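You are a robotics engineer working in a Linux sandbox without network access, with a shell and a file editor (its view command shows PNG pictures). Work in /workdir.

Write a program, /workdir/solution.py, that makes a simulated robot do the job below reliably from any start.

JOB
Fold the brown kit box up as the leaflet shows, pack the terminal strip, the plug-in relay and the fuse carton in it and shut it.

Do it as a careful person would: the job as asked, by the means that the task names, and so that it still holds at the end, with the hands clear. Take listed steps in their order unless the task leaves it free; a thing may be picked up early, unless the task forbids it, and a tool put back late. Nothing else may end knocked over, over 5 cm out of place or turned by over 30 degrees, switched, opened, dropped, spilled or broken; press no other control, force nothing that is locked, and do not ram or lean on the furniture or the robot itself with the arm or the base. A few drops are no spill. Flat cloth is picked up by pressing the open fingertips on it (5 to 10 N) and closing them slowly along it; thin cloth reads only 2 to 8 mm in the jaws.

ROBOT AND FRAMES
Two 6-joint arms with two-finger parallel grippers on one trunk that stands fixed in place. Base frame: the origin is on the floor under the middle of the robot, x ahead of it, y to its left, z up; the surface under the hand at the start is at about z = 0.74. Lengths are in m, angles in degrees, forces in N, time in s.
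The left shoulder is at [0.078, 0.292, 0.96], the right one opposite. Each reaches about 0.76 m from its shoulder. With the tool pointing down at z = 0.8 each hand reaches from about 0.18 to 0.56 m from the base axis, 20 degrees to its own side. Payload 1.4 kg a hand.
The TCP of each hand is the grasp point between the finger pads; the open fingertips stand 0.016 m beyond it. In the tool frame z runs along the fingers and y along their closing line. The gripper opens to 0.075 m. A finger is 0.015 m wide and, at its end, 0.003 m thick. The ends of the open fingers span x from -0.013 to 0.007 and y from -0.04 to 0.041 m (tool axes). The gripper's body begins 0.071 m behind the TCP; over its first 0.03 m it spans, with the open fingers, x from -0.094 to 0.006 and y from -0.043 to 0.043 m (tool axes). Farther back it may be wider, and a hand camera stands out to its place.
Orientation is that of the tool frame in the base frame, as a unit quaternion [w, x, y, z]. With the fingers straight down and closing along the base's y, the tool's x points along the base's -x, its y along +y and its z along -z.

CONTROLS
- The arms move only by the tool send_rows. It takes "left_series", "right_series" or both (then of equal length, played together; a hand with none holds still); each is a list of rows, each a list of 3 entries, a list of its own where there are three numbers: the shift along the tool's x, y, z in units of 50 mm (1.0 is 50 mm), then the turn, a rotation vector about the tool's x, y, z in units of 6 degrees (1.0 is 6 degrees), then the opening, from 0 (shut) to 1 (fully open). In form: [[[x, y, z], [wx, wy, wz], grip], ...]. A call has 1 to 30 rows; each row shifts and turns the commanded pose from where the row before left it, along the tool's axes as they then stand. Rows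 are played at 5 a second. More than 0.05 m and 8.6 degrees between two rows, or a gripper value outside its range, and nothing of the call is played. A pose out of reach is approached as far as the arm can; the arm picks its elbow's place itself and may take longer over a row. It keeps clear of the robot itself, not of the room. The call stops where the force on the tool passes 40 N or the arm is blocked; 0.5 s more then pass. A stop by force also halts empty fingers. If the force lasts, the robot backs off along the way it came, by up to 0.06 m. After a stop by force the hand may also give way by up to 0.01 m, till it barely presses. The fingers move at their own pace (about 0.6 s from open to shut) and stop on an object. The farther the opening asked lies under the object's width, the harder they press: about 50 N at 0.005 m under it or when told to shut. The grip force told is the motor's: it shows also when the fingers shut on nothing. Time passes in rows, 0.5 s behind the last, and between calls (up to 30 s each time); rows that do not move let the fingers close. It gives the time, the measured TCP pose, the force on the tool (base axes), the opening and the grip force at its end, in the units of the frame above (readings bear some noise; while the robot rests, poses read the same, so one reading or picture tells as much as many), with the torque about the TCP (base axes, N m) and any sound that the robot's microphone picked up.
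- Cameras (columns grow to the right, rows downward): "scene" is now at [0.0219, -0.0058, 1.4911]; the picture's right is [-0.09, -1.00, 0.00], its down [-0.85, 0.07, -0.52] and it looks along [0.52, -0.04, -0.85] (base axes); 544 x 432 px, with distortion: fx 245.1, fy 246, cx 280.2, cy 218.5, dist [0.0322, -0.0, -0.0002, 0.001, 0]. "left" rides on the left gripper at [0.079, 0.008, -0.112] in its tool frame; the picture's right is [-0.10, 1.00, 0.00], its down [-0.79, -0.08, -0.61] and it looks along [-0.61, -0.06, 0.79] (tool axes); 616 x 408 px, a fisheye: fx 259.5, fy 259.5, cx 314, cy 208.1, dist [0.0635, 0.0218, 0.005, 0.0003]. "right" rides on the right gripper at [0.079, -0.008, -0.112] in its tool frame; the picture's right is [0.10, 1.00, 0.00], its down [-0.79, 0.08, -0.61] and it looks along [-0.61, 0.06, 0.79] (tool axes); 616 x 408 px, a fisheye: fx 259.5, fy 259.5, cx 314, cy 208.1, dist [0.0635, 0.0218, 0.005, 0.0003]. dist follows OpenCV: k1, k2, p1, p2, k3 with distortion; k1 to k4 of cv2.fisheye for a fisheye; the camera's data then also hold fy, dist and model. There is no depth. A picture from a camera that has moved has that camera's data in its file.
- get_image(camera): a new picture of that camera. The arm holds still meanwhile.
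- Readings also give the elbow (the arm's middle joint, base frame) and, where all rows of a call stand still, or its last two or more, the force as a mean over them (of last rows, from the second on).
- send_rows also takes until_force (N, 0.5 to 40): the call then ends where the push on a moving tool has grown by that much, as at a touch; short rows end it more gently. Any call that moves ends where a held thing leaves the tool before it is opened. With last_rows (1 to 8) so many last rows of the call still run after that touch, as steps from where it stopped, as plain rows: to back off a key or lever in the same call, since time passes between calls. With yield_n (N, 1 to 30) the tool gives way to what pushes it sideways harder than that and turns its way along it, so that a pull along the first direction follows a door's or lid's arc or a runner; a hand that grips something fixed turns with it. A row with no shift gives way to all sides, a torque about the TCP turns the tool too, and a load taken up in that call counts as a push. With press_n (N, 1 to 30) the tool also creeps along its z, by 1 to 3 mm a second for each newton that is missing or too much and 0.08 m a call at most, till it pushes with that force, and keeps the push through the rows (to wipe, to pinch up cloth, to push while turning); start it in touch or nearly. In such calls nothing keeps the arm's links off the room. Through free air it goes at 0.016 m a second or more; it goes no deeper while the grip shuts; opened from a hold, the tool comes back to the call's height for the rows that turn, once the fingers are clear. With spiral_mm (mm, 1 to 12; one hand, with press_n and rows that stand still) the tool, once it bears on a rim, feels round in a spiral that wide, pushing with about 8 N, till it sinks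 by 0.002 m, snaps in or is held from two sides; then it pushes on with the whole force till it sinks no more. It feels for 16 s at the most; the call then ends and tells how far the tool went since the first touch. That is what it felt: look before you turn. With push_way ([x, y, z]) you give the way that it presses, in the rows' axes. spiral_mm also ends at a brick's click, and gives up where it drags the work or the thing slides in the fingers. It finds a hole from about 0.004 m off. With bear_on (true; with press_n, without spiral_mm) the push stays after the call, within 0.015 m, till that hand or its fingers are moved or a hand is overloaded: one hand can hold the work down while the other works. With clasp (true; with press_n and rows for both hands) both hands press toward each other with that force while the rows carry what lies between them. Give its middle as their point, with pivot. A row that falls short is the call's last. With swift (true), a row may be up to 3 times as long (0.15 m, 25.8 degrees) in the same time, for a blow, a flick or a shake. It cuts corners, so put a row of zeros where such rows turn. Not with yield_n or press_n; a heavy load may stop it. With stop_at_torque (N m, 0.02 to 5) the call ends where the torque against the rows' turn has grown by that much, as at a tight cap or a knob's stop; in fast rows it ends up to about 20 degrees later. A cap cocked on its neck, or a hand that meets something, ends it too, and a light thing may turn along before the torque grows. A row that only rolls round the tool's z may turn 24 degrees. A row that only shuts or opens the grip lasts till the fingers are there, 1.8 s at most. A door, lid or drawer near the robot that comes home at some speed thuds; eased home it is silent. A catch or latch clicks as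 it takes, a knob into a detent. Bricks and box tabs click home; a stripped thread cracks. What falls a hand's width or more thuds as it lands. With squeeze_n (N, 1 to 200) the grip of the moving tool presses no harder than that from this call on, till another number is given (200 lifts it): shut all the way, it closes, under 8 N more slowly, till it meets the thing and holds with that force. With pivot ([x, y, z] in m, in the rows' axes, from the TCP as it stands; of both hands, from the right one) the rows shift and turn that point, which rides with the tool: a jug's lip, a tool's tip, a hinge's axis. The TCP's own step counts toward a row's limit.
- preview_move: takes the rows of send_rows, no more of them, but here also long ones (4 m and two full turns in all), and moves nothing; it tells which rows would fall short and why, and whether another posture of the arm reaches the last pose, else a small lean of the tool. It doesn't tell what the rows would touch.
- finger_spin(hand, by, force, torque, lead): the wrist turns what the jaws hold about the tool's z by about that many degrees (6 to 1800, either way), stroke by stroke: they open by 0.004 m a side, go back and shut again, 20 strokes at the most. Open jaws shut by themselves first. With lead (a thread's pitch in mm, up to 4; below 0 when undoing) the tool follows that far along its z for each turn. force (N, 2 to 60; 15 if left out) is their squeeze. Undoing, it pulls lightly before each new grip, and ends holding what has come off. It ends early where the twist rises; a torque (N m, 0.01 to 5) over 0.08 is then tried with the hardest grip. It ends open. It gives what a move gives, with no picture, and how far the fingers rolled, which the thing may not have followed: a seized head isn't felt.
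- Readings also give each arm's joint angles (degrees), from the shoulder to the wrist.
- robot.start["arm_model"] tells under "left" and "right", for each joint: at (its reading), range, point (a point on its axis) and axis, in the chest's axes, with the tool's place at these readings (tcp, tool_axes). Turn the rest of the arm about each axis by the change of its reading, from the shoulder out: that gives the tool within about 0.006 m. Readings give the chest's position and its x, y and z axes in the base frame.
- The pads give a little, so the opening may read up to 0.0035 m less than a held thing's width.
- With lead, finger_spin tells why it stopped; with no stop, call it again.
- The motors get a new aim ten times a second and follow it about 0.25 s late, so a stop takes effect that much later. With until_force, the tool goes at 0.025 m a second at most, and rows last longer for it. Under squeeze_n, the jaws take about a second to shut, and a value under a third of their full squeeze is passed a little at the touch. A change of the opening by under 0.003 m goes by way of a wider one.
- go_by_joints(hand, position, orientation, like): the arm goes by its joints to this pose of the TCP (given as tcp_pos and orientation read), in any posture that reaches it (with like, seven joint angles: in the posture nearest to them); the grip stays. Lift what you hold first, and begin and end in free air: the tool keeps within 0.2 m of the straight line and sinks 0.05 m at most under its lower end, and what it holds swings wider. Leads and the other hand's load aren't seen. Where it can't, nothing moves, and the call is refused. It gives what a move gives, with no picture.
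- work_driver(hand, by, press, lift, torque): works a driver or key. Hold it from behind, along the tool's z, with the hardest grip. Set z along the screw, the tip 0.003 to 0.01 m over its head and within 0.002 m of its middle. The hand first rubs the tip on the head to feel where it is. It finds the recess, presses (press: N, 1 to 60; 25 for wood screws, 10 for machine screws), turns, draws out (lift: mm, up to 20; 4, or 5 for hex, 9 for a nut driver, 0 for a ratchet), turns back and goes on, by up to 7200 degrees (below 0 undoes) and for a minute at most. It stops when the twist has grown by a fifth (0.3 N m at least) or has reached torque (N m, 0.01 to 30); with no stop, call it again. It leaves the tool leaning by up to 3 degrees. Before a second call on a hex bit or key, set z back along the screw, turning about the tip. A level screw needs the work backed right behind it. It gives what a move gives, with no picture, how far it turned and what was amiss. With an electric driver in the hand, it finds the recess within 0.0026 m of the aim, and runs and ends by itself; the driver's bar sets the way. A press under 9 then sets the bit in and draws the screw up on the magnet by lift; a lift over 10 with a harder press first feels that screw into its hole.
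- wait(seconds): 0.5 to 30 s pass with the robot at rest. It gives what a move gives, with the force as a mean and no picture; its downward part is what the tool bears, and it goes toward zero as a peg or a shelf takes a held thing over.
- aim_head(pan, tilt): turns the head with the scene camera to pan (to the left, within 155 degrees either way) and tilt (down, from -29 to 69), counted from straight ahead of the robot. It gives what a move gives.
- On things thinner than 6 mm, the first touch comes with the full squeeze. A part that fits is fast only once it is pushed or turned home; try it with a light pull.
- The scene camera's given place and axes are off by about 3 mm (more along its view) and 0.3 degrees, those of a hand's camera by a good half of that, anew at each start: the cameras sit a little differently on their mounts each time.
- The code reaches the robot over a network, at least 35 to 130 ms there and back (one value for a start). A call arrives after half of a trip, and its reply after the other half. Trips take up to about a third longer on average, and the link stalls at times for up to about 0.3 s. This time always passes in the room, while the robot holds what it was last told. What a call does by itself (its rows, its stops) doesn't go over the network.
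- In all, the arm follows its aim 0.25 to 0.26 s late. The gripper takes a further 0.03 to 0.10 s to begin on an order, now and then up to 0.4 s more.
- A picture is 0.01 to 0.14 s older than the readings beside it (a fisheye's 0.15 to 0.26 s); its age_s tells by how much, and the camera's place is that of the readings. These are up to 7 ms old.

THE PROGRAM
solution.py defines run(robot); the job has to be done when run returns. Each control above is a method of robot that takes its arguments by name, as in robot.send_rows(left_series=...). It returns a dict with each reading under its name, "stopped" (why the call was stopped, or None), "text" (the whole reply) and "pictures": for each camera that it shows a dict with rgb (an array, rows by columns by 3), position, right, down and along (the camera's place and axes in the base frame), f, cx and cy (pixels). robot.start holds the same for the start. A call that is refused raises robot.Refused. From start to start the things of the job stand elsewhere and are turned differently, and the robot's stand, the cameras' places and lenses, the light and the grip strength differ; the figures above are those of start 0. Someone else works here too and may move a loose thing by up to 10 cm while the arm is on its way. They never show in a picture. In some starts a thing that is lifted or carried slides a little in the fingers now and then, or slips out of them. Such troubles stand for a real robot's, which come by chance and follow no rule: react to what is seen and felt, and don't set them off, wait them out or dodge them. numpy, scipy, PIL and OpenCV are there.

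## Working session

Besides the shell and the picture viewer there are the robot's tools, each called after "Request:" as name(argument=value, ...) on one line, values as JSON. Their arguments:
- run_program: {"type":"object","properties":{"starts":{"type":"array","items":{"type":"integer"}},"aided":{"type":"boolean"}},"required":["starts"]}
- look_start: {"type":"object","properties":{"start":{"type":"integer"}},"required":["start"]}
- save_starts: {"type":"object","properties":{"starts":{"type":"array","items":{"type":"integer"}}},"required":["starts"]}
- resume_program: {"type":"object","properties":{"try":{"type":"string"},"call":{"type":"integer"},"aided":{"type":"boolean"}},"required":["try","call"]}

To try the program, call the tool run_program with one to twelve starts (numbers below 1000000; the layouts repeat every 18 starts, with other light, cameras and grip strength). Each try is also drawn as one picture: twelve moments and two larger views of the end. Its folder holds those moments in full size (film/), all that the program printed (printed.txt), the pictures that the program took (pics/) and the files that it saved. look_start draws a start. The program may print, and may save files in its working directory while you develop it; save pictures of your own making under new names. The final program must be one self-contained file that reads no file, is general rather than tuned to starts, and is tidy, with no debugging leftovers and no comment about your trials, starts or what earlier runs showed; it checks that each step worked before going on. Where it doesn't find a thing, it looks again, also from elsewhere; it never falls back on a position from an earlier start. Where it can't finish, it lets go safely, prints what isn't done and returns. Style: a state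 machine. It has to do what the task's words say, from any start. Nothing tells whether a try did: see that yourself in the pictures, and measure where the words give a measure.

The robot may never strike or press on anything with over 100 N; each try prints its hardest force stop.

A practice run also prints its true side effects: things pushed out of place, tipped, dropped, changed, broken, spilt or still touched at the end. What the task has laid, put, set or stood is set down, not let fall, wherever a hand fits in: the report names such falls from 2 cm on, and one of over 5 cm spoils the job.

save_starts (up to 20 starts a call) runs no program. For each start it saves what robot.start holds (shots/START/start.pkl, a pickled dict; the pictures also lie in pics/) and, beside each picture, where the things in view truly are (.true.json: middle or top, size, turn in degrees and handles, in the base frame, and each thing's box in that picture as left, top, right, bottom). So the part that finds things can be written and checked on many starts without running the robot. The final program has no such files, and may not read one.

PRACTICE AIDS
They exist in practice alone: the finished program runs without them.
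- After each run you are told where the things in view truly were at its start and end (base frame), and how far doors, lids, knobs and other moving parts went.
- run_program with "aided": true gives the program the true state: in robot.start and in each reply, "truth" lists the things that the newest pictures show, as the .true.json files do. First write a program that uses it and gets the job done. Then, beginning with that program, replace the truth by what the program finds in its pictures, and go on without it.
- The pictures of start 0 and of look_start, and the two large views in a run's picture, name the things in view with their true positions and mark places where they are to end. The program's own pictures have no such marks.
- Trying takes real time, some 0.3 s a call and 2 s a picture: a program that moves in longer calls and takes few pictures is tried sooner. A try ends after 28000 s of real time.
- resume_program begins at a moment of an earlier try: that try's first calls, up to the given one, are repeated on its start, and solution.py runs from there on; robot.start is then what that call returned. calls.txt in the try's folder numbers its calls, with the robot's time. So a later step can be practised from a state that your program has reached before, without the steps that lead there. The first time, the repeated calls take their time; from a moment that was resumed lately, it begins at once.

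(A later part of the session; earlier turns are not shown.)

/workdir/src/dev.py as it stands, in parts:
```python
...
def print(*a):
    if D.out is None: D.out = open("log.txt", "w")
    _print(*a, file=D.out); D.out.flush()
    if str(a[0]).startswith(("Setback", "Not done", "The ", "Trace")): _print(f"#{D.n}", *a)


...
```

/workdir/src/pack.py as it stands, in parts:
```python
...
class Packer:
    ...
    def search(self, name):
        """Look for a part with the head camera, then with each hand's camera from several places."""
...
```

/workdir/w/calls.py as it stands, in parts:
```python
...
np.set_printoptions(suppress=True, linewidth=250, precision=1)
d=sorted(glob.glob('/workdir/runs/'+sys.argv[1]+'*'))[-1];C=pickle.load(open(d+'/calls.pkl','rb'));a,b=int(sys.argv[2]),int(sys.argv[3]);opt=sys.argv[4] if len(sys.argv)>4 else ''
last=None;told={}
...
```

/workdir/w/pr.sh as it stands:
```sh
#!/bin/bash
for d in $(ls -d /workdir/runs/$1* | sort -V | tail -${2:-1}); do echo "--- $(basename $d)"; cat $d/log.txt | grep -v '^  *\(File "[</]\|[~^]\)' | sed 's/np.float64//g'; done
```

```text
truly, at the end (base frame, m): brown kit box middle [0.375, 0.046, 0.741], turned -180.0 degrees; terminal strip middle [0.419, 0.499, 0.75], turned -38.0 degrees; brown kit box inside top [0.375, 0.045, 0.743], turned -180.0 degrees; plug-in relay middle [0.256, 0.463, 0.75], turned -94.0 degrees; fuse carton middle [0.391, -0.465, 0.75], turned 155.0 degrees; brown kit box lid flap middle [0.376, -0.256, 0.742], turned to 0.1 degrees (shut 90.0, open 0.0); brown kit box inner wall middle [0.375, 0.164, 0.779], turned to 80.1 degrees (shut 90.0, open 0.0); brown kit box right lid wing middle [0.27, -0.163, 0.742], turned to 0.7 degrees (shut 90.0, open 0.0); brown kit box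 wall top middle [0.375, 0.176, 0.758], turned to 31.7 degrees (shut 90.0, open 0.0); brown kit box right front ear middle [0.312, 0.126, 0.767], turned to 87.3 degrees (shut 90.0, open 0.0); brown kit box front wall middle [0.375, 0.151, 0.749], turned to 17.2 degrees (shut 90.0, open 0.0); brown kit box lid middle [0.375, -0.16, 0.742], turned to -0.1 degrees (shut 90.0, open 0.0); brown kit box left front ear middle [0.438, 0.126, 0.766], turned to 87.1 degrees (shut 90.0, open 0.0); brown kit box right side middle [0.283, 0.046, 0.766], turned to 87.4 degrees (shut 90.0, open 0.0); brown kit box left lid wing middle [0.481, -0.163, 0.742], turned to 0.2 degrees (shut 90.0, open 0.0); brown kit box right back ear middle [0.31, -0.03, 0.767], turned to 93.9 degrees (shut 90.0, open 0.0)
truly, parts that move: brown kit box right front ear turns from 90 (shut) to 0 (open) degrees: -0 at the start, -27.6 to 146.4 on the way, 87.3 at the end; brown kit box inner wall turns from 90 (shut) to 0 (open) degrees: 0 at the start, -1.2 to 142.2 on the way, 80.1 at the end; brown kit box wall top turns from 90 (shut) to 0 (open) degrees: -0 at the start, -0 to 97.7 on the way, 31.7 at the end; brown kit box front wall turns from 90 (shut) to 0 (open) degrees: -0 at the start, -0.3 to 90.6 on the way, 17.2 at the end; brown kit box right side turns from 90 (shut) to 0 (open) degrees: 0 at the start, 0 to 146 on the way, 87.4 at the end; brown kit box left front ear turns from 90 (shut) to 0 (open) degrees: -0 at the start, -27.8 to 146 on the way, 87.1 at the end; brown kit box lid flap turns from 90 (shut) to 0 (open) degrees: 0 at the start, 0 to 0.1 on the way, 0.1 at the end; brown kit box left lid wing turns from 90 (shut) to 0 (open) degrees: 0 at the start, 0 to 0.3 on the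 way, 0.2 at the end
#65 Setback while raising the sides: the box is not where it was
#259 Setback while raising the sides: stopped in row 3 (left hand): the force on the tool passed its limit at 40 N (the readings are from after the stop); the commanded pose is now the measured one
#909 Setback while raising and locking the front wall: -0.1646991420325504 is not a number from 0 to 1
#947 Setback while raising and locking the front wall: -0.1652986264094282 is not a number from 0 to 1
#988 Setback while raising and locking the front wall: -0.16372085235272374 is not a number from 0 to 1
#1028 Setback while raising and locking the front wall: -0.16622119240670694 is not a number from 0 to 1
#1070 Setback while raising and locking the front wall: -0.16804130201200426 is not a number from 0 to 1
#1111 Setback while raising and locking the front wall: -0.20148560673655008 is not a number from 0 to 1
#1153 Setback while raising and locking the front wall: -0.20053517473341406 is not a number from 0 to 1
#1158 The left hand is hindered: a pose is out of reach
#1161 Not done: raising and locking the front wall; creasing the wings and the flap; raising the back wall; packing the parts; shutting the lid

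start 25: the program ran to its end; ended at 1345 s after 828 calls; force stops 0; side effects: none; picture: runs/068_start25/film.png
truly, at the start (base frame, m): brown kit box middle [0.297, 0.098, 0.741], turned -180.0 degrees; terminal strip middle [0.465, 0.314, 0.75], turned 45.0 degrees; brown kit box inside top [0.297, 0.096, 0.743], turned -180.0 degrees; plug-in relay middle [0.253, 0.444, 0.75], turned -47.0 degrees; fuse carton middle [0.461, -0.225, 0.75], turned -154.0 degrees; brown kit box back wall middle [0.297, -0.008, 0.741], turned to -0.0 degrees (shut 90.0, open 0.0); brown kit box right back ear middle [0.182, -0.008, 0.741], turned to 0.0 degrees (shut 90.0, open 0.0); brown kit box lid middle [0.298, -0.109, 0.741], turned to 0.0 degrees (shut 90.0, open 0.0); brown kit box right lid wing middle [0.192, -0.112, 0.741], turned to 0.0 degrees (shut 90.0, open 0.0); brown kit box right side middle [0.181, 0.097, 0.741], turned to 0.0 degrees (shut 90.0, open 0.0); brown kit box left back ear middle [0.413, -0.007, 0.741], turned to 0.0 degrees (shut 90.0, open 0.0); brown kit box left lid wing middle [0.403, -0.111, 0.741], turned to 0.0 degrees (shut 90.0, open 0.0); brown kit box left side middle [0.413, 0.098, 0.741], turned to 0.0 degrees (shut 90.0, open 0.0); brown kit box lid flap middle [0.298, -0.205, 0.741], turned to 0.0 degrees (shut 90.0, open 0.0); brown kit box inner wall middle [0.296, 0.258, 0.741], turned to 0.0 degrees (shut 90.0, open 0.0); brown kit box wall top middle [0.296, 0.231, 0.741], turned to -0.0 degrees (shut 90.0, open 0.0)
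truly, at the end (base frame, m): brown kit box middle [0.375, 0.038, 0.741], turned 180.0 degrees; terminal strip middle [0.392, 0.357, 0.75], turned 10.0 degrees; brown kit box inside top [0.375, 0.036, 0.743], turned 180.0 degrees; plug-in relay middle [0.253, 0.444, 0.75], turned -47.0 degrees; fuse carton middle [0.388, -0.467, 0.75], turned 155.0 degrees; brown kit box lid flap middle [0.372, -0.264, 0.742], turned to 0.1 degrees (shut 90.0, open 0.0); brown kit box right lid wing middle [0.268, -0.17, 0.742], turned to 0.2 degrees (shut 90.0, open 0.0); brown kit box lid middle [0.373, -0.168, 0.741], turned to -0.0 degrees (shut 90.0, open 0.0); brown kit box inner wall middle [0.376, 0.155, 0.781], turned to 78.7 degrees (shut 90.0, open 0.0); brown kit box wall top middle [0.376, 0.167, 0.76], turned to 29.7 degrees (shut 90.0, open 0.0); brown kit box right front ear middle [0.312, 0.118, 0.767], turned to 87.3 degrees (shut 90.0, open 0.0); brown kit box front wall middle [0.376, 0.143, 0.749], turned to 18.8 degrees (shut 90.0, open 0.0); brown kit box left lid wing middle [0.479, -0.172, 0.742], turned to 0.2 degrees (shut 90.0, open 0.0); brown kit box right back ear middle [0.309, -0.037, 0.767], turned to 94.6 degrees (shut 90.0, open 0.0); brown kit box left front ear middle [0.439, 0.117, 0.767], turned to 86.7 degrees (shut 90.0, open 0.0); brown kit box back wall middle [0.374, -0.068, 0.741], turned to 0.0 degrees (shut 90.0, open 0.0)
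truly, parts that move: brown kit box back wall turns from 90 (shut) to 0 (open) degrees: -0 at the start, -0.8 to 0.8 on the way, 0 at the end; brown kit box right back ear turns from 90 (shut) to 0 (open) degrees: 0 at the start, -27.9 to 158.5 on the way, 94.6 at the end; brown kit box lid turns from 90 (shut) to 0 (open) degrees: 0 at the start, -0.4 to 0.3 on the way, -0 at the end; brown kit box right lid wing turns from 90 (shut) to 0 (open) degrees: 0 at the start, 0 to 0.4 on the way, 0.2 at the end; brown kit box right side turns from 90 (shut) to 0 (open) degrees: 0 at the start, 0 to 146.3 on the way, 87.5 at the end; brown kit box left back ear turns from 90 (shut) to 0 (open) degrees: 0 at the start, -24.7 to 157.3 on the way, 93.8 at the end; brown kit box left lid wing turns from 90 (shut) to 0 (open) degrees: 0 at the start, 0 to 0.3 on the way, 0.2 at the end; brown kit box left side turns from 90 (shut) to 0 (open) degrees: 0 at the start, 0 to 146.4 on the way, 87.1 at the end
#595 Setback while raising and locking the front wall: -0.13795690044717537 is not a number from 0 to 1
#635 Setback while raising and locking the front wall: -0.2279977250145258 is not a number from 0 to 1
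#672 Setback while raising and locking the front wall: -0.1644293873960324 is not a number from 0 to 1
#707 Setback while raising and locking the front wall: -0.17917514443925833 is not a number from 0 to 1
#746 Setback while raising and locking the front wall: -0.18472674996287552 is not a number from 0 to 1
#780 Setback while raising and locking the front wall: -0.18483636988336058 is not a number from 0 to 1
#814 Setback while raising and locking the front wall: -0.1828405390603804 is not a number from 0 to 1
#821 Not done: raising and locking the front wall; creasing the wings and the flap; raising the back wall; packing the parts; shutting the lid

start 27: the program ran to its end; ended at 3629 s after 2329 calls; force stops 3, the hardest at 40 N; side effects: none; picture: runs/068_start27/film.png
truly, at the start (base frame, m): brown kit box middle [0.349, -0.072, 0.741], turned -150.0 degrees; terminal strip middle [0.581, 0.129, 0.75], turned 85.0 degrees; brown kit box inside top [0.349, -0.074, 0.743], turned -150.0 degrees; plug-in relay middle [0.464, 0.182, 0.75], turned 6.0 degrees; fuse carton middle [0.357, -0.458, 0.75], turned 92.0 degrees; brown kit box inner wall middle [0.269, 0.067, 0.741], turned to 0.0 degrees (shut 90.0, open 0.0); brown kit box wall top middle [0.282, 0.043, 0.741], turned to -0.0 degrees (shut 90.0, open 0.0); brown kit box front wall middle [0.296, 0.02, 0.741], turned to -0.0 degrees (shut 90.0, open 0.0); brown kit box right front ear middle [0.195, -0.036, 0.741], turned to -0.0 degrees (shut 90.0, open 0.0); brown kit box left front ear middle [0.396, 0.078, 0.741], turned to -0.0 degrees (shut 90.0, open 0.0); brown kit box right side middle [0.248, -0.13, 0.741], turned to 0.0 degrees (shut 90.0, open 0.0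); brown kit box right back ear middle [0.3, -0.221, 0.741], turned to 0.0 degrees (shut 90.0, open 0.0); brown kit box back wall middle [0.401, -0.164, 0.741], turned to -0.0 degrees (shut 90.0, open 0.0); brown kit box left side middle [0.449, -0.015, 0.741], turned to 0.0 degrees (shut 90.0, open 0.0); brown kit box right lid wing middle [0.361, -0.306, 0.741], turned to 0.0 degrees (shut 90.0, open 0.0); brown kit box lid middle [0.451, -0.251, 0.741], turned to 0.0 degrees (shut 90.0, open 0.0)
truly, at the end (base frame, m): brown kit box middle [0.367, 0.038, 0.742], turned -179.0 degrees; terminal strip middle [0.357, 0.448, 0.75], turned -150.0 degrees; brown kit box inside top [0.367, 0.037, 0.743], turned -179.0 degrees; plug-in relay middle [0.402, 0.35, 0.75], turned 10.0 degrees; fuse carton middle [0.357, -0.458, 0.75], turned 92.0 degrees; brown kit box lid flap middle [0.374, -0.264, 0.742], turned to 0.9 degrees (shut 90.0, open 0.0); brown kit box right lid wing middle [0.266, -0.173, 0.742], turned to 0.2 degrees (shut 90.0, open 0.0); brown kit box inner wall middle [0.365, 0.155, 0.782], turned to 80.8 degrees (shut 90.0, open 0.0); brown kit box wall top middle [0.364, 0.167, 0.761], turned to 25.3 degrees (shut 90.0, open 0.0); brown kit box lid middle [0.372, -0.168, 0.741], turned to 0.0 degrees (shut 90.0, open 0.0); brown kit box right front ear middle [0.302, 0.117, 0.767], turned to 86.1 degrees (shut 90.0, open 0.0); brown kit box front wall middle [0.365, 0.143, 0.75], turned to 20.7 degrees (shut 90.0, open 0.0); brown kit box left front ear middle [0.429, 0.12, 0.767], turned to 86.5 degrees (shut 90.0, open 0.0); brown kit box left lid wing middle [0.477, -0.169, 0.742], turned to 0.1 degrees (shut 90.0, open 0.0); brown kit box right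 back ear middle [0.303, -0.046, 0.767], turned to 78.7 degrees (shut 90.0, open 0.0); brown kit box right side middle [0.274, 0.036, 0.766], turned to 86.9 degrees (shut 90.0, open 0.0)
truly, parts that move: brown kit box inner wall turns from 90 (shut) to 0 (open) degrees: 0 at the start, -1.4 to 135.6 on the way, 80.8 at the end; brown kit box wall top turns from 90 (shut) to 0 (open) degrees: -0 at the start, -3.5 to 97.8 on the way, 25.3 at the end; brown kit box front wall turns from 90 (shut) to 0 (open) degrees: -0 at the start, -0.2 to 90.8 on the way, 20.7 at the end; brown kit box right front ear turns from 90 (shut) to 0 (open) degrees: -0 at the start, -25.7 to 151.3 on the way, 86.1 at the end; brown kit box left front ear turns from 90 (shut) to 0 (open) degrees: -0 at the start, -23.8 to 151.7 on the way, 86.5 at the end; brown kit box right side turns from 90 (shut) to 0 (open) degrees: 0 at the start, 0 to 145.3 on the way, 86.9 at the end; brown kit box right back ear turns from 90 (shut) to 0 (open) degrees: 0 at the start, -25.7 to 158.5 on the way, 78.7 at the end; brown kit box back wall turns from 90 (shut) to 0 (open) degrees: -0 at the start, -1.6 to 5.4 on the way, -0 at the end
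#805 Setback while raising and locking the front wall: the front wall does not stay rolled over
#1088 Setback while raising and locking the front wall: stopped in row 5 (left hand): the force on the tool passed its limit at 40 N (the readings are from after the stop); the commanded pose is now the measured one
#1096 The right hand is hindered: a pose is out of reach
#1478 Setback while raising and locking the front wall: stopped in row 5 (left hand): the force on the tool passed its limit at 40 N (the readings are from after the stop); the commanded pose is now the measured one
#1963 Setback while raising and locking the front wall: stopped in row 6 (left hand): the force on the tool passed its limit at 40 N (the readings are from after the stop); the commanded pose is now the measured one
#2200 Setback while raising and locking the front wall: the box is not where it was
#2268 Setback while raising and locking the front wall: the box is not where it was
#2320 Setback while raising and locking the front wall: -0.16596668599860512 is not a number from 0 to 1
#2328 Not done: raising and locking the front wall; creasing the wings and the flap; raising the back wall; packing the parts; shutting the lid

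start 28: the program ran to its end; ended at 3188 s after 2010 calls; force stops 1, the hardest at 40 N; side effects: none; picture: runs/068_start28/film.png
truly, at the start (base frame, m): brown kit box middle [0.315, 0.099, 0.741], turned 170.0 degrees; terminal strip middle [0.416, 0.386, 0.75], turned 76.0 degrees; brown kit box inside top [0.315, 0.097, 0.743], turned 170.0 degrees; plug-in relay middle [0.238, 0.372, 0.75], turned 78.0 degrees; fuse carton middle [0.456, -0.353, 0.75], turned -102.0 degrees; brown kit box inner wall middle [0.343, 0.257, 0.741], turned to 0.0 degrees (shut 90.0, open 0.0); brown kit box wall top middle [0.338, 0.23, 0.741], turned to -0.0 degrees (shut 90.0, open 0.0); brown kit box front wall middle [0.334, 0.203, 0.741], turned to -0.0 degrees (shut 90.0, open 0.0); brown kit box right front ear middle [0.22, 0.225, 0.741], turned to -0.0 degrees (shut 90.0, open 0.0); brown kit box lid middle [0.279, -0.104, 0.741], turned to 0.0 degrees (shut 90.0, open 0.0); brown kit box left front ear middle [0.448, 0.184, 0.741], turned to -0.0 degrees (shut 90.0, open 0.0); brown kit box back wall middle [0.296, -0.005, 0.741], turned to -0.0 degrees (shut 90.0, open 0.0); brown kit box right side middle [0.201, 0.119, 0.741], turned to 0.0 degrees (shut 90.0, open 0.0); brown kit box right lid wing middle [0.174, -0.088, 0.741], turned to 0.0 degrees (shut 90.0, open 0.0); brown kit box right back ear middle [0.183, 0.016, 0.741], turned to 0.0 degrees (shut 90.0, open 0.0); brown kit box left lid wing middle [0.382, -0.126, 0.741], turned to 0.0 degrees (shut 90.0, open 0.0)
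truly, at the end (base frame, m): brown kit box middle [0.418, 0.081, 0.741], turned -179.0 degrees; brown kit box inside top [0.418, 0.08, 0.743], turned -179.0 degrees; brown kit box wall top middle [0.416, 0.16, 0.79], turned to 80.9 degrees (shut 90.0, open 0.0); brown kit box front wall middle [0.416, 0.163, 0.766], turned to 89.5 degrees (shut 90.0, open 0.0); brown kit box inner wall middle [0.417, 0.156, 0.767], turned to 98.2 degrees (shut 90.0, open 0.0); brown kit box right side middle [0.327, 0.079, 0.766], turned to 89.7 degrees (shut 90.0, open 0.0); brown kit box right lid wing middle [0.333, 0.075, 0.768], turned to 95.2 degrees (shut 90.0, open 0.0); brown kit box lid middle [0.418, 0.074, 0.786], turned to 94.9 degrees (shut 90.0, open 0.0); brown kit box right back ear middle [0.355, 0.002, 0.766], turned to 89.7 degrees (shut 90.0, open 0.0)
truly, parts that move: brown kit box inner wall turns from 90 (shut) to 0 (open) degrees: 0 at the start, 0 to 109.7 on the way, 98.2 at the end; brown kit box wall top turns from 90 (shut) to 0 (open) degrees: -0 at the start, -0.1 to 96.2 on the way, 80.9 at the end; brown kit box front wall turns from 90 (shut) to 0 (open) degrees: -0 at the start, -0.1 to 90.5 on the way, 89.5 at the end; brown kit box right front ear turns from 90 (shut) to 0 (open) degrees: -0 at the start, -30.1 to 146.2 on the way, 89.6 at the end; brown kit box lid turns from 90 (shut) to 0 (open) degrees: 0 at the start, -0.3 to 94.9 on the way, 94.9 at the end; brown kit box left front ear turns from 90 (shut) to 0 (open) degrees: -0 at the start, -27.5 to 146.1 on the way, 89.6 at the end; brown kit box back wall turns from 90 (shut) to 0 (open) degrees: -0 at the start, -0.9 to 90.6 on the way, 87.6 at the end; brown kit box right side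 turns from 90 (shut) to 0 (open) degrees: 0 at the start, 0 to 147.2 on the way, 89.7 at the end
#122 Setback while raising the sides: stopped in row 4 (left hand): the force on the tool passed its limit at 40 N (the readings are from after the stop); the commanded pose is now the measured one
#1278 Setback while creasing the wings and the flap: the box is not where it was
#1321 Setback while creasing the wings and the flap: the box is not where it was
#1360 Setback while creasing the wings and the flap: the box is not where it was
#1368 The right hand is hindered: a pose is out of reach
#2010 The box is folded, packed and shut.

start 29: the program ran to its end; ended at 4055 s after 2408 calls; force stops 3, the hardest at 40 N; side effects: none; picture: runs/068_start29/film.png
truly, at the start (base frame, m): brown kit box middle [0.444, 0.134, 0.741], turned -179.0 degrees; terminal strip middle [0.509, 0.439, 0.75], turned -33.0 degrees; brown kit box inside top [0.444, 0.132, 0.743], turned -179.0 degrees; plug-in relay middle [0.388, 0.418, 0.75], turned 89.0 degrees; fuse carton middle [0.631, -0.232, 0.75], turned 156.0 degrees; brown kit box right back ear middle [0.332, 0.026, 0.741], turned to 0.0 degrees (shut 90.0, open 0.0); brown kit box right lid wing middle [0.344, -0.078, 0.741], turned to 0.0 degrees (shut 90.0, open 0.0); brown kit box right front ear middle [0.326, 0.238, 0.741], turned to -0.0 degrees (shut 90.0, open 0.0); brown kit box right side middle [0.329, 0.131, 0.741], turned to 0.0 degrees (shut 90.0, open 0.0); brown kit box back wall middle [0.447, 0.028, 0.741], turned to -0.0 degrees (shut 90.0, open 0.0); brown kit box lid middle [0.45, -0.072, 0.741], turned to 0.0 degrees (shut 90.0, open 0.0); brown kit box wall top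 middle [0.441, 0.267, 0.741], turned to -0.0 degrees (shut 90.0, open 0.0); brown kit box inner wall middle [0.44, 0.294, 0.741], turned to 0.0 degrees (shut 90.0, open 0.0); brown kit box front wall middle [0.442, 0.24, 0.741], turned to -0.0 degrees (shut 90.0, open 0.0); brown kit box lid flap middle [0.452, -0.168, 0.741], turned to 0.0 degrees (shut 90.0, open 0.0); brown kit box left lid wing middle [0.555, -0.073, 0.741], turned to 0.0 degrees (shut 90.0, open 0.0)
truly, at the end (base frame, m): brown kit box middle [0.386, 0.046, 0.742], turned 176.0 degrees; terminal strip middle [0.312, 0.495, 0.75], turned 40.0 degrees; brown kit box inside top [0.386, 0.044, 0.743], turned 176.0 degrees; plug-in relay middle [0.388, 0.418, 0.75], turned 89.0 degrees; fuse carton middle [0.409, -0.458, 0.75], turned 154.0 degrees; brown kit box lid flap middle [0.364, -0.256, 0.742], turned to 0.1 degrees (shut 90.0, open 0.0); brown kit box right lid wing middle [0.266, -0.155, 0.742], turned to 0.2 degrees (shut 90.0, open 0.0); brown kit box wall top middle [0.395, 0.157, 0.783], turned to 20.9 degrees (shut 90.0, open 0.0); brown kit box lid middle [0.371, -0.16, 0.741], turned to 0.0 degrees (shut 90.0, open 0.0); brown kit box inner wall middle [0.393, 0.138, 0.798], turned to 77.6 degrees (shut 90.0, open 0.0); brown kit box right front ear middle [0.328, 0.13, 0.768], turned to 86.6 degrees (shut 90.0, open 0.0); brown kit box front wall middle [0.394, 0.142, 0.761], turned to 52.4 degrees (shut 90.0, open 0.0); brown kit box left lid wing middle [0.476, -0.171, 0.742], turned to 0.3 degrees (shut 90.0, open 0.0); brown kit box left front ear middle [0.455, 0.121, 0.766], turned to 86.9 degrees (shut 90.0, open 0.0); brown kit box right side middle [0.293, 0.053,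 0.766], turned to 85.8 degrees (shut 90.0, open 0.0); brown kit box back wall middle [0.379, -0.06, 0.742], turned to -0.0 degrees (shut 90.0, open 0.0)
truly, parts that move: brown kit box right back ear turns from 90 (shut) to 0 (open) degrees: 0 at the start, -20.2 to 157.5 on the way, 87.6 at the end; brown kit box right lid wing turns from 90 (shut) to 0 (open) degrees: 0 at the start, 0 to 0.3 on the way, 0.2 at the end; brown kit box right front ear turns from 90 (shut) to 0 (open) degrees: -0 at the start, -20.2 to 145.6 on the way, 86.6 at the end; brown kit box right side turns from 90 (shut) to 0 (open) degrees: 0 at the start, 0 to 143.3 on the way, 85.8 at the end; brown kit box back wall turns from 90 (shut) to 0 (open) degrees: -0 at the start, -1.6 to 4.5 on the way, -0 at the end; brown kit box lid turns from 90 (shut) to 0 (open) degrees: 0 at the start, -0.5 to 0.2 on the way, 0 at the end; brown kit box wall top turns from 90 (shut) to 0 (open) degrees: -0 at the start, -6.3 to 97.6 on the way, 20.9 at the end; brown kit box inner wall turns from 90 (shut) to 0 (open) degrees: 0 at the start, -1.2 to 131.8 on the way, 77.6 at the end
#798 Setback while raising and locking the front wall: the front wall does not stay rolled over
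#1148 Setback while raising and locking the front wall: the front wall does not stay rolled over
#1512 Setback while raising and locking the front wall: the front wall does not stay rolled over
#1726 Setback while raising and locking the front wall: stopped in row 2 (left hand): the force on the tool passed its limit at 40 N (the readings are from after the stop); the commanded pose is now the measured one
#1734 The right hand is hindered: a pose is out of reach
#2075 Setback while raising and locking the front wall: the front wall does not stay rolled over
#2164 Setback while raising and locking the front wall: stopped in row 4 (left hand): the force on the tool passed its limit at 40 N (the readings are from after the stop); the commanded pose is now the measured one
#2172 The right hand is hindered: a pose is out of reach
#2400 Setback while raising and locking the front wall: stopped in row 5 (left hand): the force on the tool passed its limit at 40 N (the readings are from after the stop); the commanded pose is now the measured one
#2408 Not done: raising and locking the front wall; creasing the wings and the flap; raising the back wall; packing the parts; shutting the lid

start 30: the program ran to its end; ended at 1661 s after 932 calls; force stops 0; side effects: none; picture: runs/068_start30/film.png
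truly, at the start (base frame, m): brown kit box middle [0.313, -0.006, 0.741], turned 157.0 degrees; terminal strip middle [0.44, 0.286, 0.75], turned -85.0 degrees; brown kit box inside top [0.312, -0.007, 0.743], turned 157.0 degrees; plug-in relay middle [0.554, 0.158, 0.75], turned 175.0 degrees; fuse carton middle [0.408, -0.381, 0.75], turned -53.0 degrees; brown kit box inner wall middle [0.376, 0.142, 0.741], turned to 0.0 degrees (shut 90.0, open 0.0); brown kit box back wall middle [0.272, -0.103, 0.741], turned to -0.0 degrees (shut 90.0, open 0.0); brown kit box left back ear middle [0.378, -0.148, 0.741], turned to 0.0 degrees (shut 90.0, open 0.0); brown kit box wall top middle [0.365, 0.117, 0.741], turned to -0.0 degrees (shut 90.0, open 0.0); brown kit box front wall middle [0.354, 0.092, 0.741], turned to -0.0 degrees (shut 90.0, open 0.0); brown kit box lid middle [0.233, -0.195, 0.741], turned to 0.0 degrees (shut 90.0, open 0.0); brown kit box left lid wing middle [0.328, -0.24, 0.741], turned to 0.0 degrees (shut 90.0, open 0.0); brown kit box right front ear middle [0.249, 0.138, 0.741], turned to -0.0 degrees (shut 90.0, open 0.0); brown kit box left side middle [0.42, -0.051, 0.741], turned to 0.0 degrees (shut 90.0, open 0.0); brown kit box right back ear middle [0.166, -0.057, 0.741], turned to 0.0 degrees (shut 90.0, open 0.0); brown kit box left front ear middle [0.461, 0.048, 0.741], turned to -0.0 degrees (shut 90.0, open 0.0)
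truly, at the end (base frame, m): brown kit box middle [0.364, 0.406, 0.754], turned -162.0 degrees; terminal strip middle [0.358, 0.485, 0.75], turned 27.0 degrees; brown kit box inside top [0.364, 0.404, 0.755], turned -162.0 degrees; plug-in relay middle [0.342, 0.509, 0.75], turned -153.0 degrees; fuse carton middle [0.41, -0.446, 0.75], turned -24.0 degrees; brown kit box wall top middle [0.342, 0.473, 0.814], turned to 81.0 degrees (shut 90.0, open 0.0); brown kit box right front ear middle [0.281, 0.457, 0.79], turned to 89.6 degrees (shut 90.0, open 0.0); brown kit box right side middle [0.277, 0.374, 0.778], turned to 88.8 degrees (shut 90.0, open 0.0); brown kit box inner wall middle [0.342, 0.473, 0.79], turned to 98.0 degrees (shut 90.0, open 0.0); brown kit box front wall middle [0.34, 0.479, 0.79], turned to 89.5 degrees (shut 90.0, open 0.0); brown kit box right back ear middle [0.326, 0.31, 0.767], turned to 93.0 degrees (shut 90.0, open 0.0); brown kit box left side middle [0.452, 0.431, 0.778], turned to 88.8 degrees (shut 90.0, open 0.0); brown kit box left back ear middle [0.45, 0.35, 0.767], turned to 92.4 degrees (shut 90.0, open 0.0); brown kit box right lid wing middle [0.344, 0.193, 0.788], turned to 96.7 degrees (shut 90.0, open 0.0); brown kit box back wall middle [0.396, 0.306, 0.742], turned to 8.1 degrees (shut 90.0, open 0.0); brown kit box lid middle [0.425, 0.216, 0.77], turned to 21.9 degrees (shut 90.0, open 0.0)
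truly, parts that move: brown kit box inner wall turns from 90 (shut) to 0 (open) degrees: 0 at the start, -1 to 109.3 on the way, 98 at the end; brown kit box back wall turns from 90 (shut) to 0 (open) degrees: -0 at the start, -1.3 to 8.1 on the way, 8.1 at the end; brown kit box left back ear turns from 90 (shut) to 0 (open) degrees: 0 at the start, -12 to 157 on the way, 92.4 at the end; brown kit box wall top turns from 90 (shut) to 0 (open) degrees: -0 at the start, -0 to 97.7 on the way, 81 at the end; brown kit box front wall turns from 90 (shut) to 0 (open) degrees: -0 at the start, -0.3 to 90.6 on the way, 89.5 at the end; brown kit box lid turns from 90 (shut) to 0 (open) degrees: 0 at the start, -0.6 to 78.7 on the way, 21.9 at the end; brown kit box left lid wing turns from 90 (shut) to 0 (open) degrees: 0 at the start, 0 to 152 on the way, 90.5 at the end; brown kit box right front ear turns from 90 (shut) to 0 (open) degrees: -0 at the start, -27.7 to 145.6 on the way, 89.6 at the end
#808 Setback while raising the back wall: the box is not where it was
#828 Setback while raising the back wall: the box is not where it was
#845 Setback while raising the back wall: the box is not where it was
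#862 Setback while raising the back wall: the box is not where it was
#882 Setback while raising the back wall: the box is not where it was
#901 Setback while raising the back wall: the box is not where it was
#924 Setback while raising the back wall: the box is not where it was
#932 Not done: raising the back wall; packing the parts; shutting the lid

start 32: the program ran to its end; ended at 2323 s after 1301 calls; force stops 4, the hardest at 40 N; side effects: none; picture: runs/068_start32/film.png
truly, at the start (base frame, m): brown kit box middle [0.471, -0.021, 0.741], turned 178.0 degrees; terminal strip middle [0.563, 0.293, 0.75], turned 98.0 degrees; brown kit box inside top [0.471, -0.023, 0.743], turned 178.0 degrees; plug-in relay middle [0.332, 0.194, 0.75], turned -84.0 degrees; fuse carton middle [0.509, -0.415, 0.75], turned -130.0 degrees; brown kit box right back ear middle [0.353, -0.123, 0.741], turned to 0.0 degrees (shut 90.0, open 0.0); brown kit box right lid wing middle [0.36, -0.227, 0.741], turned to 0.0 degrees (shut 90.0, open 0.0); brown kit box right side middle [0.356, -0.018, 0.741], turned to 0.0 degrees (shut 90.0, open 0.0); brown kit box back wall middle [0.468, -0.127, 0.741], turned to -0.0 degrees (shut 90.0, open 0.0); brown kit box lid middle [0.465, -0.227, 0.741], turned to 0.0 degrees (shut 90.0, open 0.0); brown kit box right front ear middle [0.359, 0.09, 0.741], turned to -0.0 degrees (shut 90.0, open 0.0); brown kit box lid flap middle [0.462, -0.323, 0.741], turned to 0.0 degrees (shut 90.0, open 0.0); brown kit box front wall middle [0.475, 0.085, 0.741], turned to -0.0 degrees (shut 90.0, open 0.0); brown kit box left back ear middle [0.584, -0.13, 0.741], turned to 0.0 degrees (shut 90.0, open 0.0);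 brown kit box left lid wing middle [0.57, -0.234, 0.741], turned to 0.0 degrees (shut 90.0, open 0.0); brown kit box wall top middle [0.475, 0.112, 0.741], turned to -0.0 degrees (shut 90.0, open 0.0)
truly, at the end (base frame, m): brown kit box middle [0.404, 0.053, 0.741], turned 178.0 degrees; brown kit box inside top [0.404, 0.051, 0.743], turned 178.0 degrees; brown kit box wall top middle [0.408, 0.131, 0.79], turned to 77.9 degrees (shut 90.0, open 0.0); brown kit box front wall middle [0.408, 0.134, 0.766], turned to 89.5 degrees (shut 90.0, open 0.0); brown kit box inner wall middle [0.407, 0.127, 0.767], turned to 101.1 degrees (shut 90.0, open 0.0); brown kit box right side middle [0.313, 0.057, 0.766], turned to 89.6 degrees (shut 90.0, open 0.0); brown kit box right lid wing middle [0.319, 0.053, 0.768], turned to 95.2 degrees (shut 90.0, open 0.0); brown kit box lid middle [0.404, 0.047, 0.786], turned to 93.4 degrees (shut 90.0, open 0.0); brown kit box right back ear middle [0.336, -0.022, 0.766], turned to 92.1 degrees (shut 90.0, open 0.0); brown kit box back wall middle [0.401, -0.029, 0.766], turned to 89.0 degrees (shut 90.0, open 0.0)
truly, parts that move: brown kit box right back ear turns from 90 (shut) to 0 (open) degrees: 0 at the start, -22.5 to 159 on the way, 92.1 at the end; brown kit box right lid wing turns from 90 (shut) to 0 (open) degrees: 0 at the start, 0 to 159.2 on the way, 95.2 at the end; brown kit box right side turns from 90 (shut) to 0 (open) degrees: 0 at the start, 0 to 144.2 on the way, 89.6 at the end; brown kit box back wall turns from 90 (shut) to 0 (open) degrees: -0 at the start, -1.1 to 90.6 on the way, 89 at the end; brown kit box lid turns from 90 (shut) to 0 (open) degrees: 0 at the start, -1 to 93.4 on the way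, 93.4 at the end; brown kit box right front ear turns from 90 (shut) to 0 (open) degrees: -0 at the start, -22.6 to 145.9 on the way, 89.6 at the end; brown kit box lid flap turns from 90 (shut) to 0 (open) degrees: 0 at the start, 0 to 103.7 on the way, 86.6 at the end; brown kit box front wall turns from 90 (shut) to 0 (open) degrees: -0 at the start, -0.2 to 90.8 on the way, 89.5 at the end
#255 Setback while raising the sides: stopped in row 3 (left hand): the force on the tool passed its limit at 40 N (the readings are from after the stop); the commanded pose is now the measured one
#306 Setback while raising the sides: stopped in row 3 (left hand): the force on the tool passed its limit at 40 N (the readings are from after the stop); the commanded pose is now the measured one
#717 Setback while raising and locking the front wall: stopped in row 4 (left hand): the force on the tool passed its limit at 40 N (the readings are from after the stop); the commanded pose is now the measured one
#725 The right hand is hindered: a pose is out of reach
#940 Setback while creasing the wings and the flap: stopped in row 3 (right hand): the force on the tool passed its limit at 40 N (the readings are from after the stop); the commanded pose is now the measured one
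#1301 The box is folded, packed and shut.

start 35: the program ran to its end; ended at 4926 s after 3322 calls; force stops 0; side effects: none; picture: runs/068_start35/film.png
truly, at the start (base frame, m): brown kit box middle [0.474, -0.143, 0.741], turned -25.0 degrees; terminal strip middle [0.617, 0.302, 0.75], turned -91.0 degrees; brown kit box inside top [0.475, -0.141, 0.743], turned -25.0 degrees; plug-in relay middle [0.534, 0.384, 0.75], turned -99.0 degrees; fuse carton middle [0.627, -0.397, 0.75], turned 137.0 degrees; brown kit box left front ear middle [0.324, -0.191, 0.741], turned to -0.0 degrees (shut 90.0, open 0.0); brown kit box left side middle [0.37, -0.093, 0.741], turned to 0.0 degrees (shut 90.0, open 0.0); brown kit box front wall middle [0.429, -0.238, 0.741], turned to -0.0 degrees (shut 90.0, open 0.0); brown kit box wall top middle [0.418, -0.263, 0.741], turned to -0.0 degrees (shut 90.0, open 0.0); brown kit box inner wall middle [0.406, -0.287, 0.741], turned to 0.0 degrees (shut 90.0, open 0.0); brown kit box left lid wing middle [0.468, 0.092, 0.741], turned to 0.0 degrees (shut 90.0, open 0.0); brown kit box left back ear middle [0.415, 0.002, 0.741], turned to 0.0 degrees (shut 90.0, open 0.0); brown kit box right front ear middle [0.533, -0.289, 0.741], turned to -0.0 degrees (shut 90.0, open 0.0); brown kit box back wall middle [0.519, -0.047, 0.741], turned to -0.0 degrees (shut 90.0, open 0.0); brown kit box right side middle [0.579, -0.192, 0.741], turned to 0.0 degrees (shut 90.0, open 0.0); brown kit box lid middle [0.562, 0.044, 0.741], turned to 0.0 degrees (shut 90.0, open 0.0)
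truly, at the end (base frame, m): brown kit box middle [0.435, -0.03, 0.742], turned 6.0 degrees; terminal strip middle [0.369, 0.548, 0.75], turned -145.0 degrees; brown kit box inside top [0.435, -0.028, 0.743], turned 6.0 degrees; plug-in relay middle [0.393, 0.45, 0.75], turned -156.0 degrees; fuse carton middle [0.398, -0.369, 0.75], turned 169.0 degrees; brown kit box lid flap middle [0.405, 0.271, 0.742], turned to 0.3 degrees (shut 90.0, open 0.0); brown kit box left lid wing middle [0.31, 0.168, 0.743], turned to 5.1 degrees (shut 90.0, open 0.0); brown kit box wall top middle [0.442, -0.108, 0.79], turned to 79.9 degrees (shut 90.0, open 0.0); brown kit box lid middle [0.415, 0.175, 0.741], turned to 0.0 degrees (shut 90.0, open 0.0); brown kit box front wall middle [0.443, -0.112, 0.766], turned to 89.5 degrees (shut 90.0, open 0.0); brown kit box inner wall middle [0.442, -0.104, 0.767], turned to 99.1 degrees (shut 90.0, open 0.0); brown kit box right lid wing middle [0.501, 0.187, 0.76], turned to 91.4 degrees (shut 90.0, open 0.0); brown kit box left side middle [0.344, -0.039, 0.766], turned to 90.2 degrees (shut 90.0, open 0.0); brown kit box left back ear middle [0.363, 0.04, 0.765], turned to 93.3 degrees (shut 90.0, open 0.0); brown kit box back wall middle [0.424, 0.075, 0.742], turned to -0.1 degrees (shut 90.0, open 0.0)
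truly, parts that move: brown kit box left front ear turns from 90 (shut) to 0 (open) degrees: -0 at the start, -68.1 to 147.4 on the way, 89.6 at the end; brown kit box left side turns from 90 (shut) to 0 (open) degrees: 0 at the start, -0.2 to 157.5 on the way, 90.2 at the end; brown kit box front wall turns from 90 (shut) to 0 (open) degrees: -0 at the start, -1.1 to 90.5 on the way, 89.5 at the end; brown kit box wall top turns from 90 (shut) to 0 (open) degrees: -0 at the start, -0 to 97.7 on the way, 79.9 at the end; brown kit box inner wall turns from 90 (shut) to 0 (open) degrees: 0 at the start, -1.2 to 109.9 on the way, 99.1 at the end; brown kit box left lid wing turns from 90 (shut) to 0 (open) degrees: 0 at the start, -1.1 to 21.1 on the way, 5.1 at the end; brown kit box left back ear turns from 90 (shut) to 0 (open) degrees: 0 at the start, -68.1 to 159.1 on the way, 93.3 at the end; brown kit box right front ear turns from 90 (shut) to 0 (open) degrees: -0 at the start, -27.8 to 145.4 on the way, 89.6 at the end
#136 Setback while raising the sides: a pose is out of reach
#1182 Setback while creasing the wings and the flap: a wing does not stay up
#1799 Setback while creasing the wings and the flap: a wing does not stay up
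#1806 The left hand is hindered: a pose is out of reach
#2180 Setback while creasing the wings and the flap: a wing does not stay up
#2463 Setback while creasing the wings and the flap: a wing does not stay up
#2742 Setback while creasing the wings and the flap: a wing does not stay up
#3021 Setback while creasing the wings and the flap: a wing does not stay up
#3314 Setback while creasing the wings and the flap: a wing does not stay up
#3322 Not done: creasing the wings and the flap; raising the back wall; packing the parts; shutting the lid
```

```bash
cd /workdir && cp -r src old/src_068 && cat > w/seq.py <<'E'
# compact sequence of skills with the true angles after each: seq.py RUN [from to]
import sys,glob,re
for d in sorted(glob.glob('/workdir/runs/'+sys.argv[1]+'*')):
    a,b=(int(sys.argv[2]),int(sys.argv[3])) if len(sys.argv)>3 else (0,1e9)
    out=[];n=0
    for l in open(d+'/log.txt'):
        m=re.search(r'#(\d+)|call (\d+)',l)
        if m: n=int(m[1] or m[2])
        if not a<=n<=b: continue
        w=l.split()
        if l.startswith('=='): out.append(f'\n[{w[4]} {n}]')
        elif l.startswith('>'): out.append(f'| {w[4]}{n}' if w[4]!='shift' else '| sh')
        elif ' gauge ' in l: out.append(re.sub(r' (-?\d+)\(([+-]\d+)\)!*',lambda m:m[1]+(f'({m[2]})' if abs(int(m[2]))>3 else ''),re.sub(r'.*?\]','',l.strip())).strip())
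        elif 'stopped' in l and 'call' in l: out.append('STOP' if 'force' in l else 'stop')
        elif 'heard' in l: out.append('click'*l.count('click') or 'thud')
        elif l.startswith('Setback') and 'stopped in row' not in l: out.append('SB:'+l.split(':',1)[1].strip()[:22])
    print(d.split('/')[-1],' '.join(out))
E
python3 w/seq.py 068_start25 0 640; python3 w/seq.py 068_start24 0 910;  python3 w/seq.py 068_start20
```

```text
068_start25 
[survey 0] 
[clear 24] | take24 | park38 | take54 | park74 
[sides 88] | sh | prise102  | prise121 s-9 | prise141  | prise165 s-13 | sh | clamp198 s-44 | clamp220 s-87 fe--11 | prise234 s+10 be--11 | prise256 s+24 | clamp278 s+69 | stroke296 s+87 fe+-12 be+-12 
[ears 315] | sh | ear341 fe-87 | ear361 fe+88 | ear393 be-94 | ear413 be+95 
[front 432] | prise432 top15 | raise_front455 front52 top18 inner1(+4) | roll_front494 top53 inner58(+6) | sh | roll_front548 front13(+20) top30(-15) inner79(-71) | raise_front580 SB:-0.13795690044717537 i front23(+16) top30(-16) inner79(-72) 
[front 612] | raise_front612 SB:-0.2279977250145258 is
068_start24 
[survey 0] 
[clear 24] | take24 | park40 
[sides 52] | sh SB:the box is not where i  
[sides 78] | sh | prise92  | prise112 s-8 | prise135 s-11 | prise154 s-13 | sh | clamp182 s-45 | clamp203 s-88 fe--13 | prise226 s+10 be--13 | prise247 STOP  
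[sides 275] | prise275 s+18 | clamp300 s+14 | sh | clamp339  | sh | clamp377  | sh | clamp416  | sh | clamp455 s+42 | sh | clamp494 stop s+71 | stroke517 s+87 fe+-11 
[ears 535] | sh | ear564 fe-87 | ear583 fe+88 | ear614 be-91 | ear634 be+95 
[front 655] | prise655  | prise676 top13 fe-82(+4) | raise_front695 front52 top13 inner5 s-86 fe-87 | roll_front731 top53 inner50(+14) s-89 | sh | roll_front784 top49 inner57(-5) | roll_front820 top49(+4) inner66(-5) | roll_front855 front13(+19) top32(-17) inner80(-72) | raise_front892 SB:-0.1646991420325504 is
068_start20 
[survey 0] 
[clear 24] | take24 | park41 | take57 | park73 | take91 | park110 
[sides 128] | sh | prise145 s-7 | prise163 s-11 | prise183 s-9 | prise204 s-13 | sh | prise240 s-17 | clamp260 s-52 | clamp277 s-88 fe--13 | prise295 s+8 be--13 | prise317 s+24 | clamp341 s+71 | stroke361 s+88 fe+-16 be+-16 
[ears 382] | sh | ear404 fe-87 | ear421 fe+87 | ear454 be-93 | ear471 be+94 
[front 490] | prise490 top15(-4) inner-2 | raise_front510 front52 top16 inner5 | roll_front546 front90 top79(-7) inner100(-7) fe+90 s-90 fe-90 clickclick 
[lid_creases 594] | sh | prise607 w-12 | prise631 w-19 | clamp655 w-52 | clamp674 w-91 | prise695 w+9 | prise715 w+29 | clamp738 w+72 | stroke755 w+96 | prise770 flap13(-7) | prise786 flap30 | clamp806 flap54 
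[back_wall 821] | scoop821 top83 inner96 
[pack 848] | take848 | insert870 | take895 | insert913 | take936 | insert955 
[shut 980] | swing_over980 top83 back91 lid48 | tuck1009 | press_flush1032 top83 inner96 lid94 flap85
```

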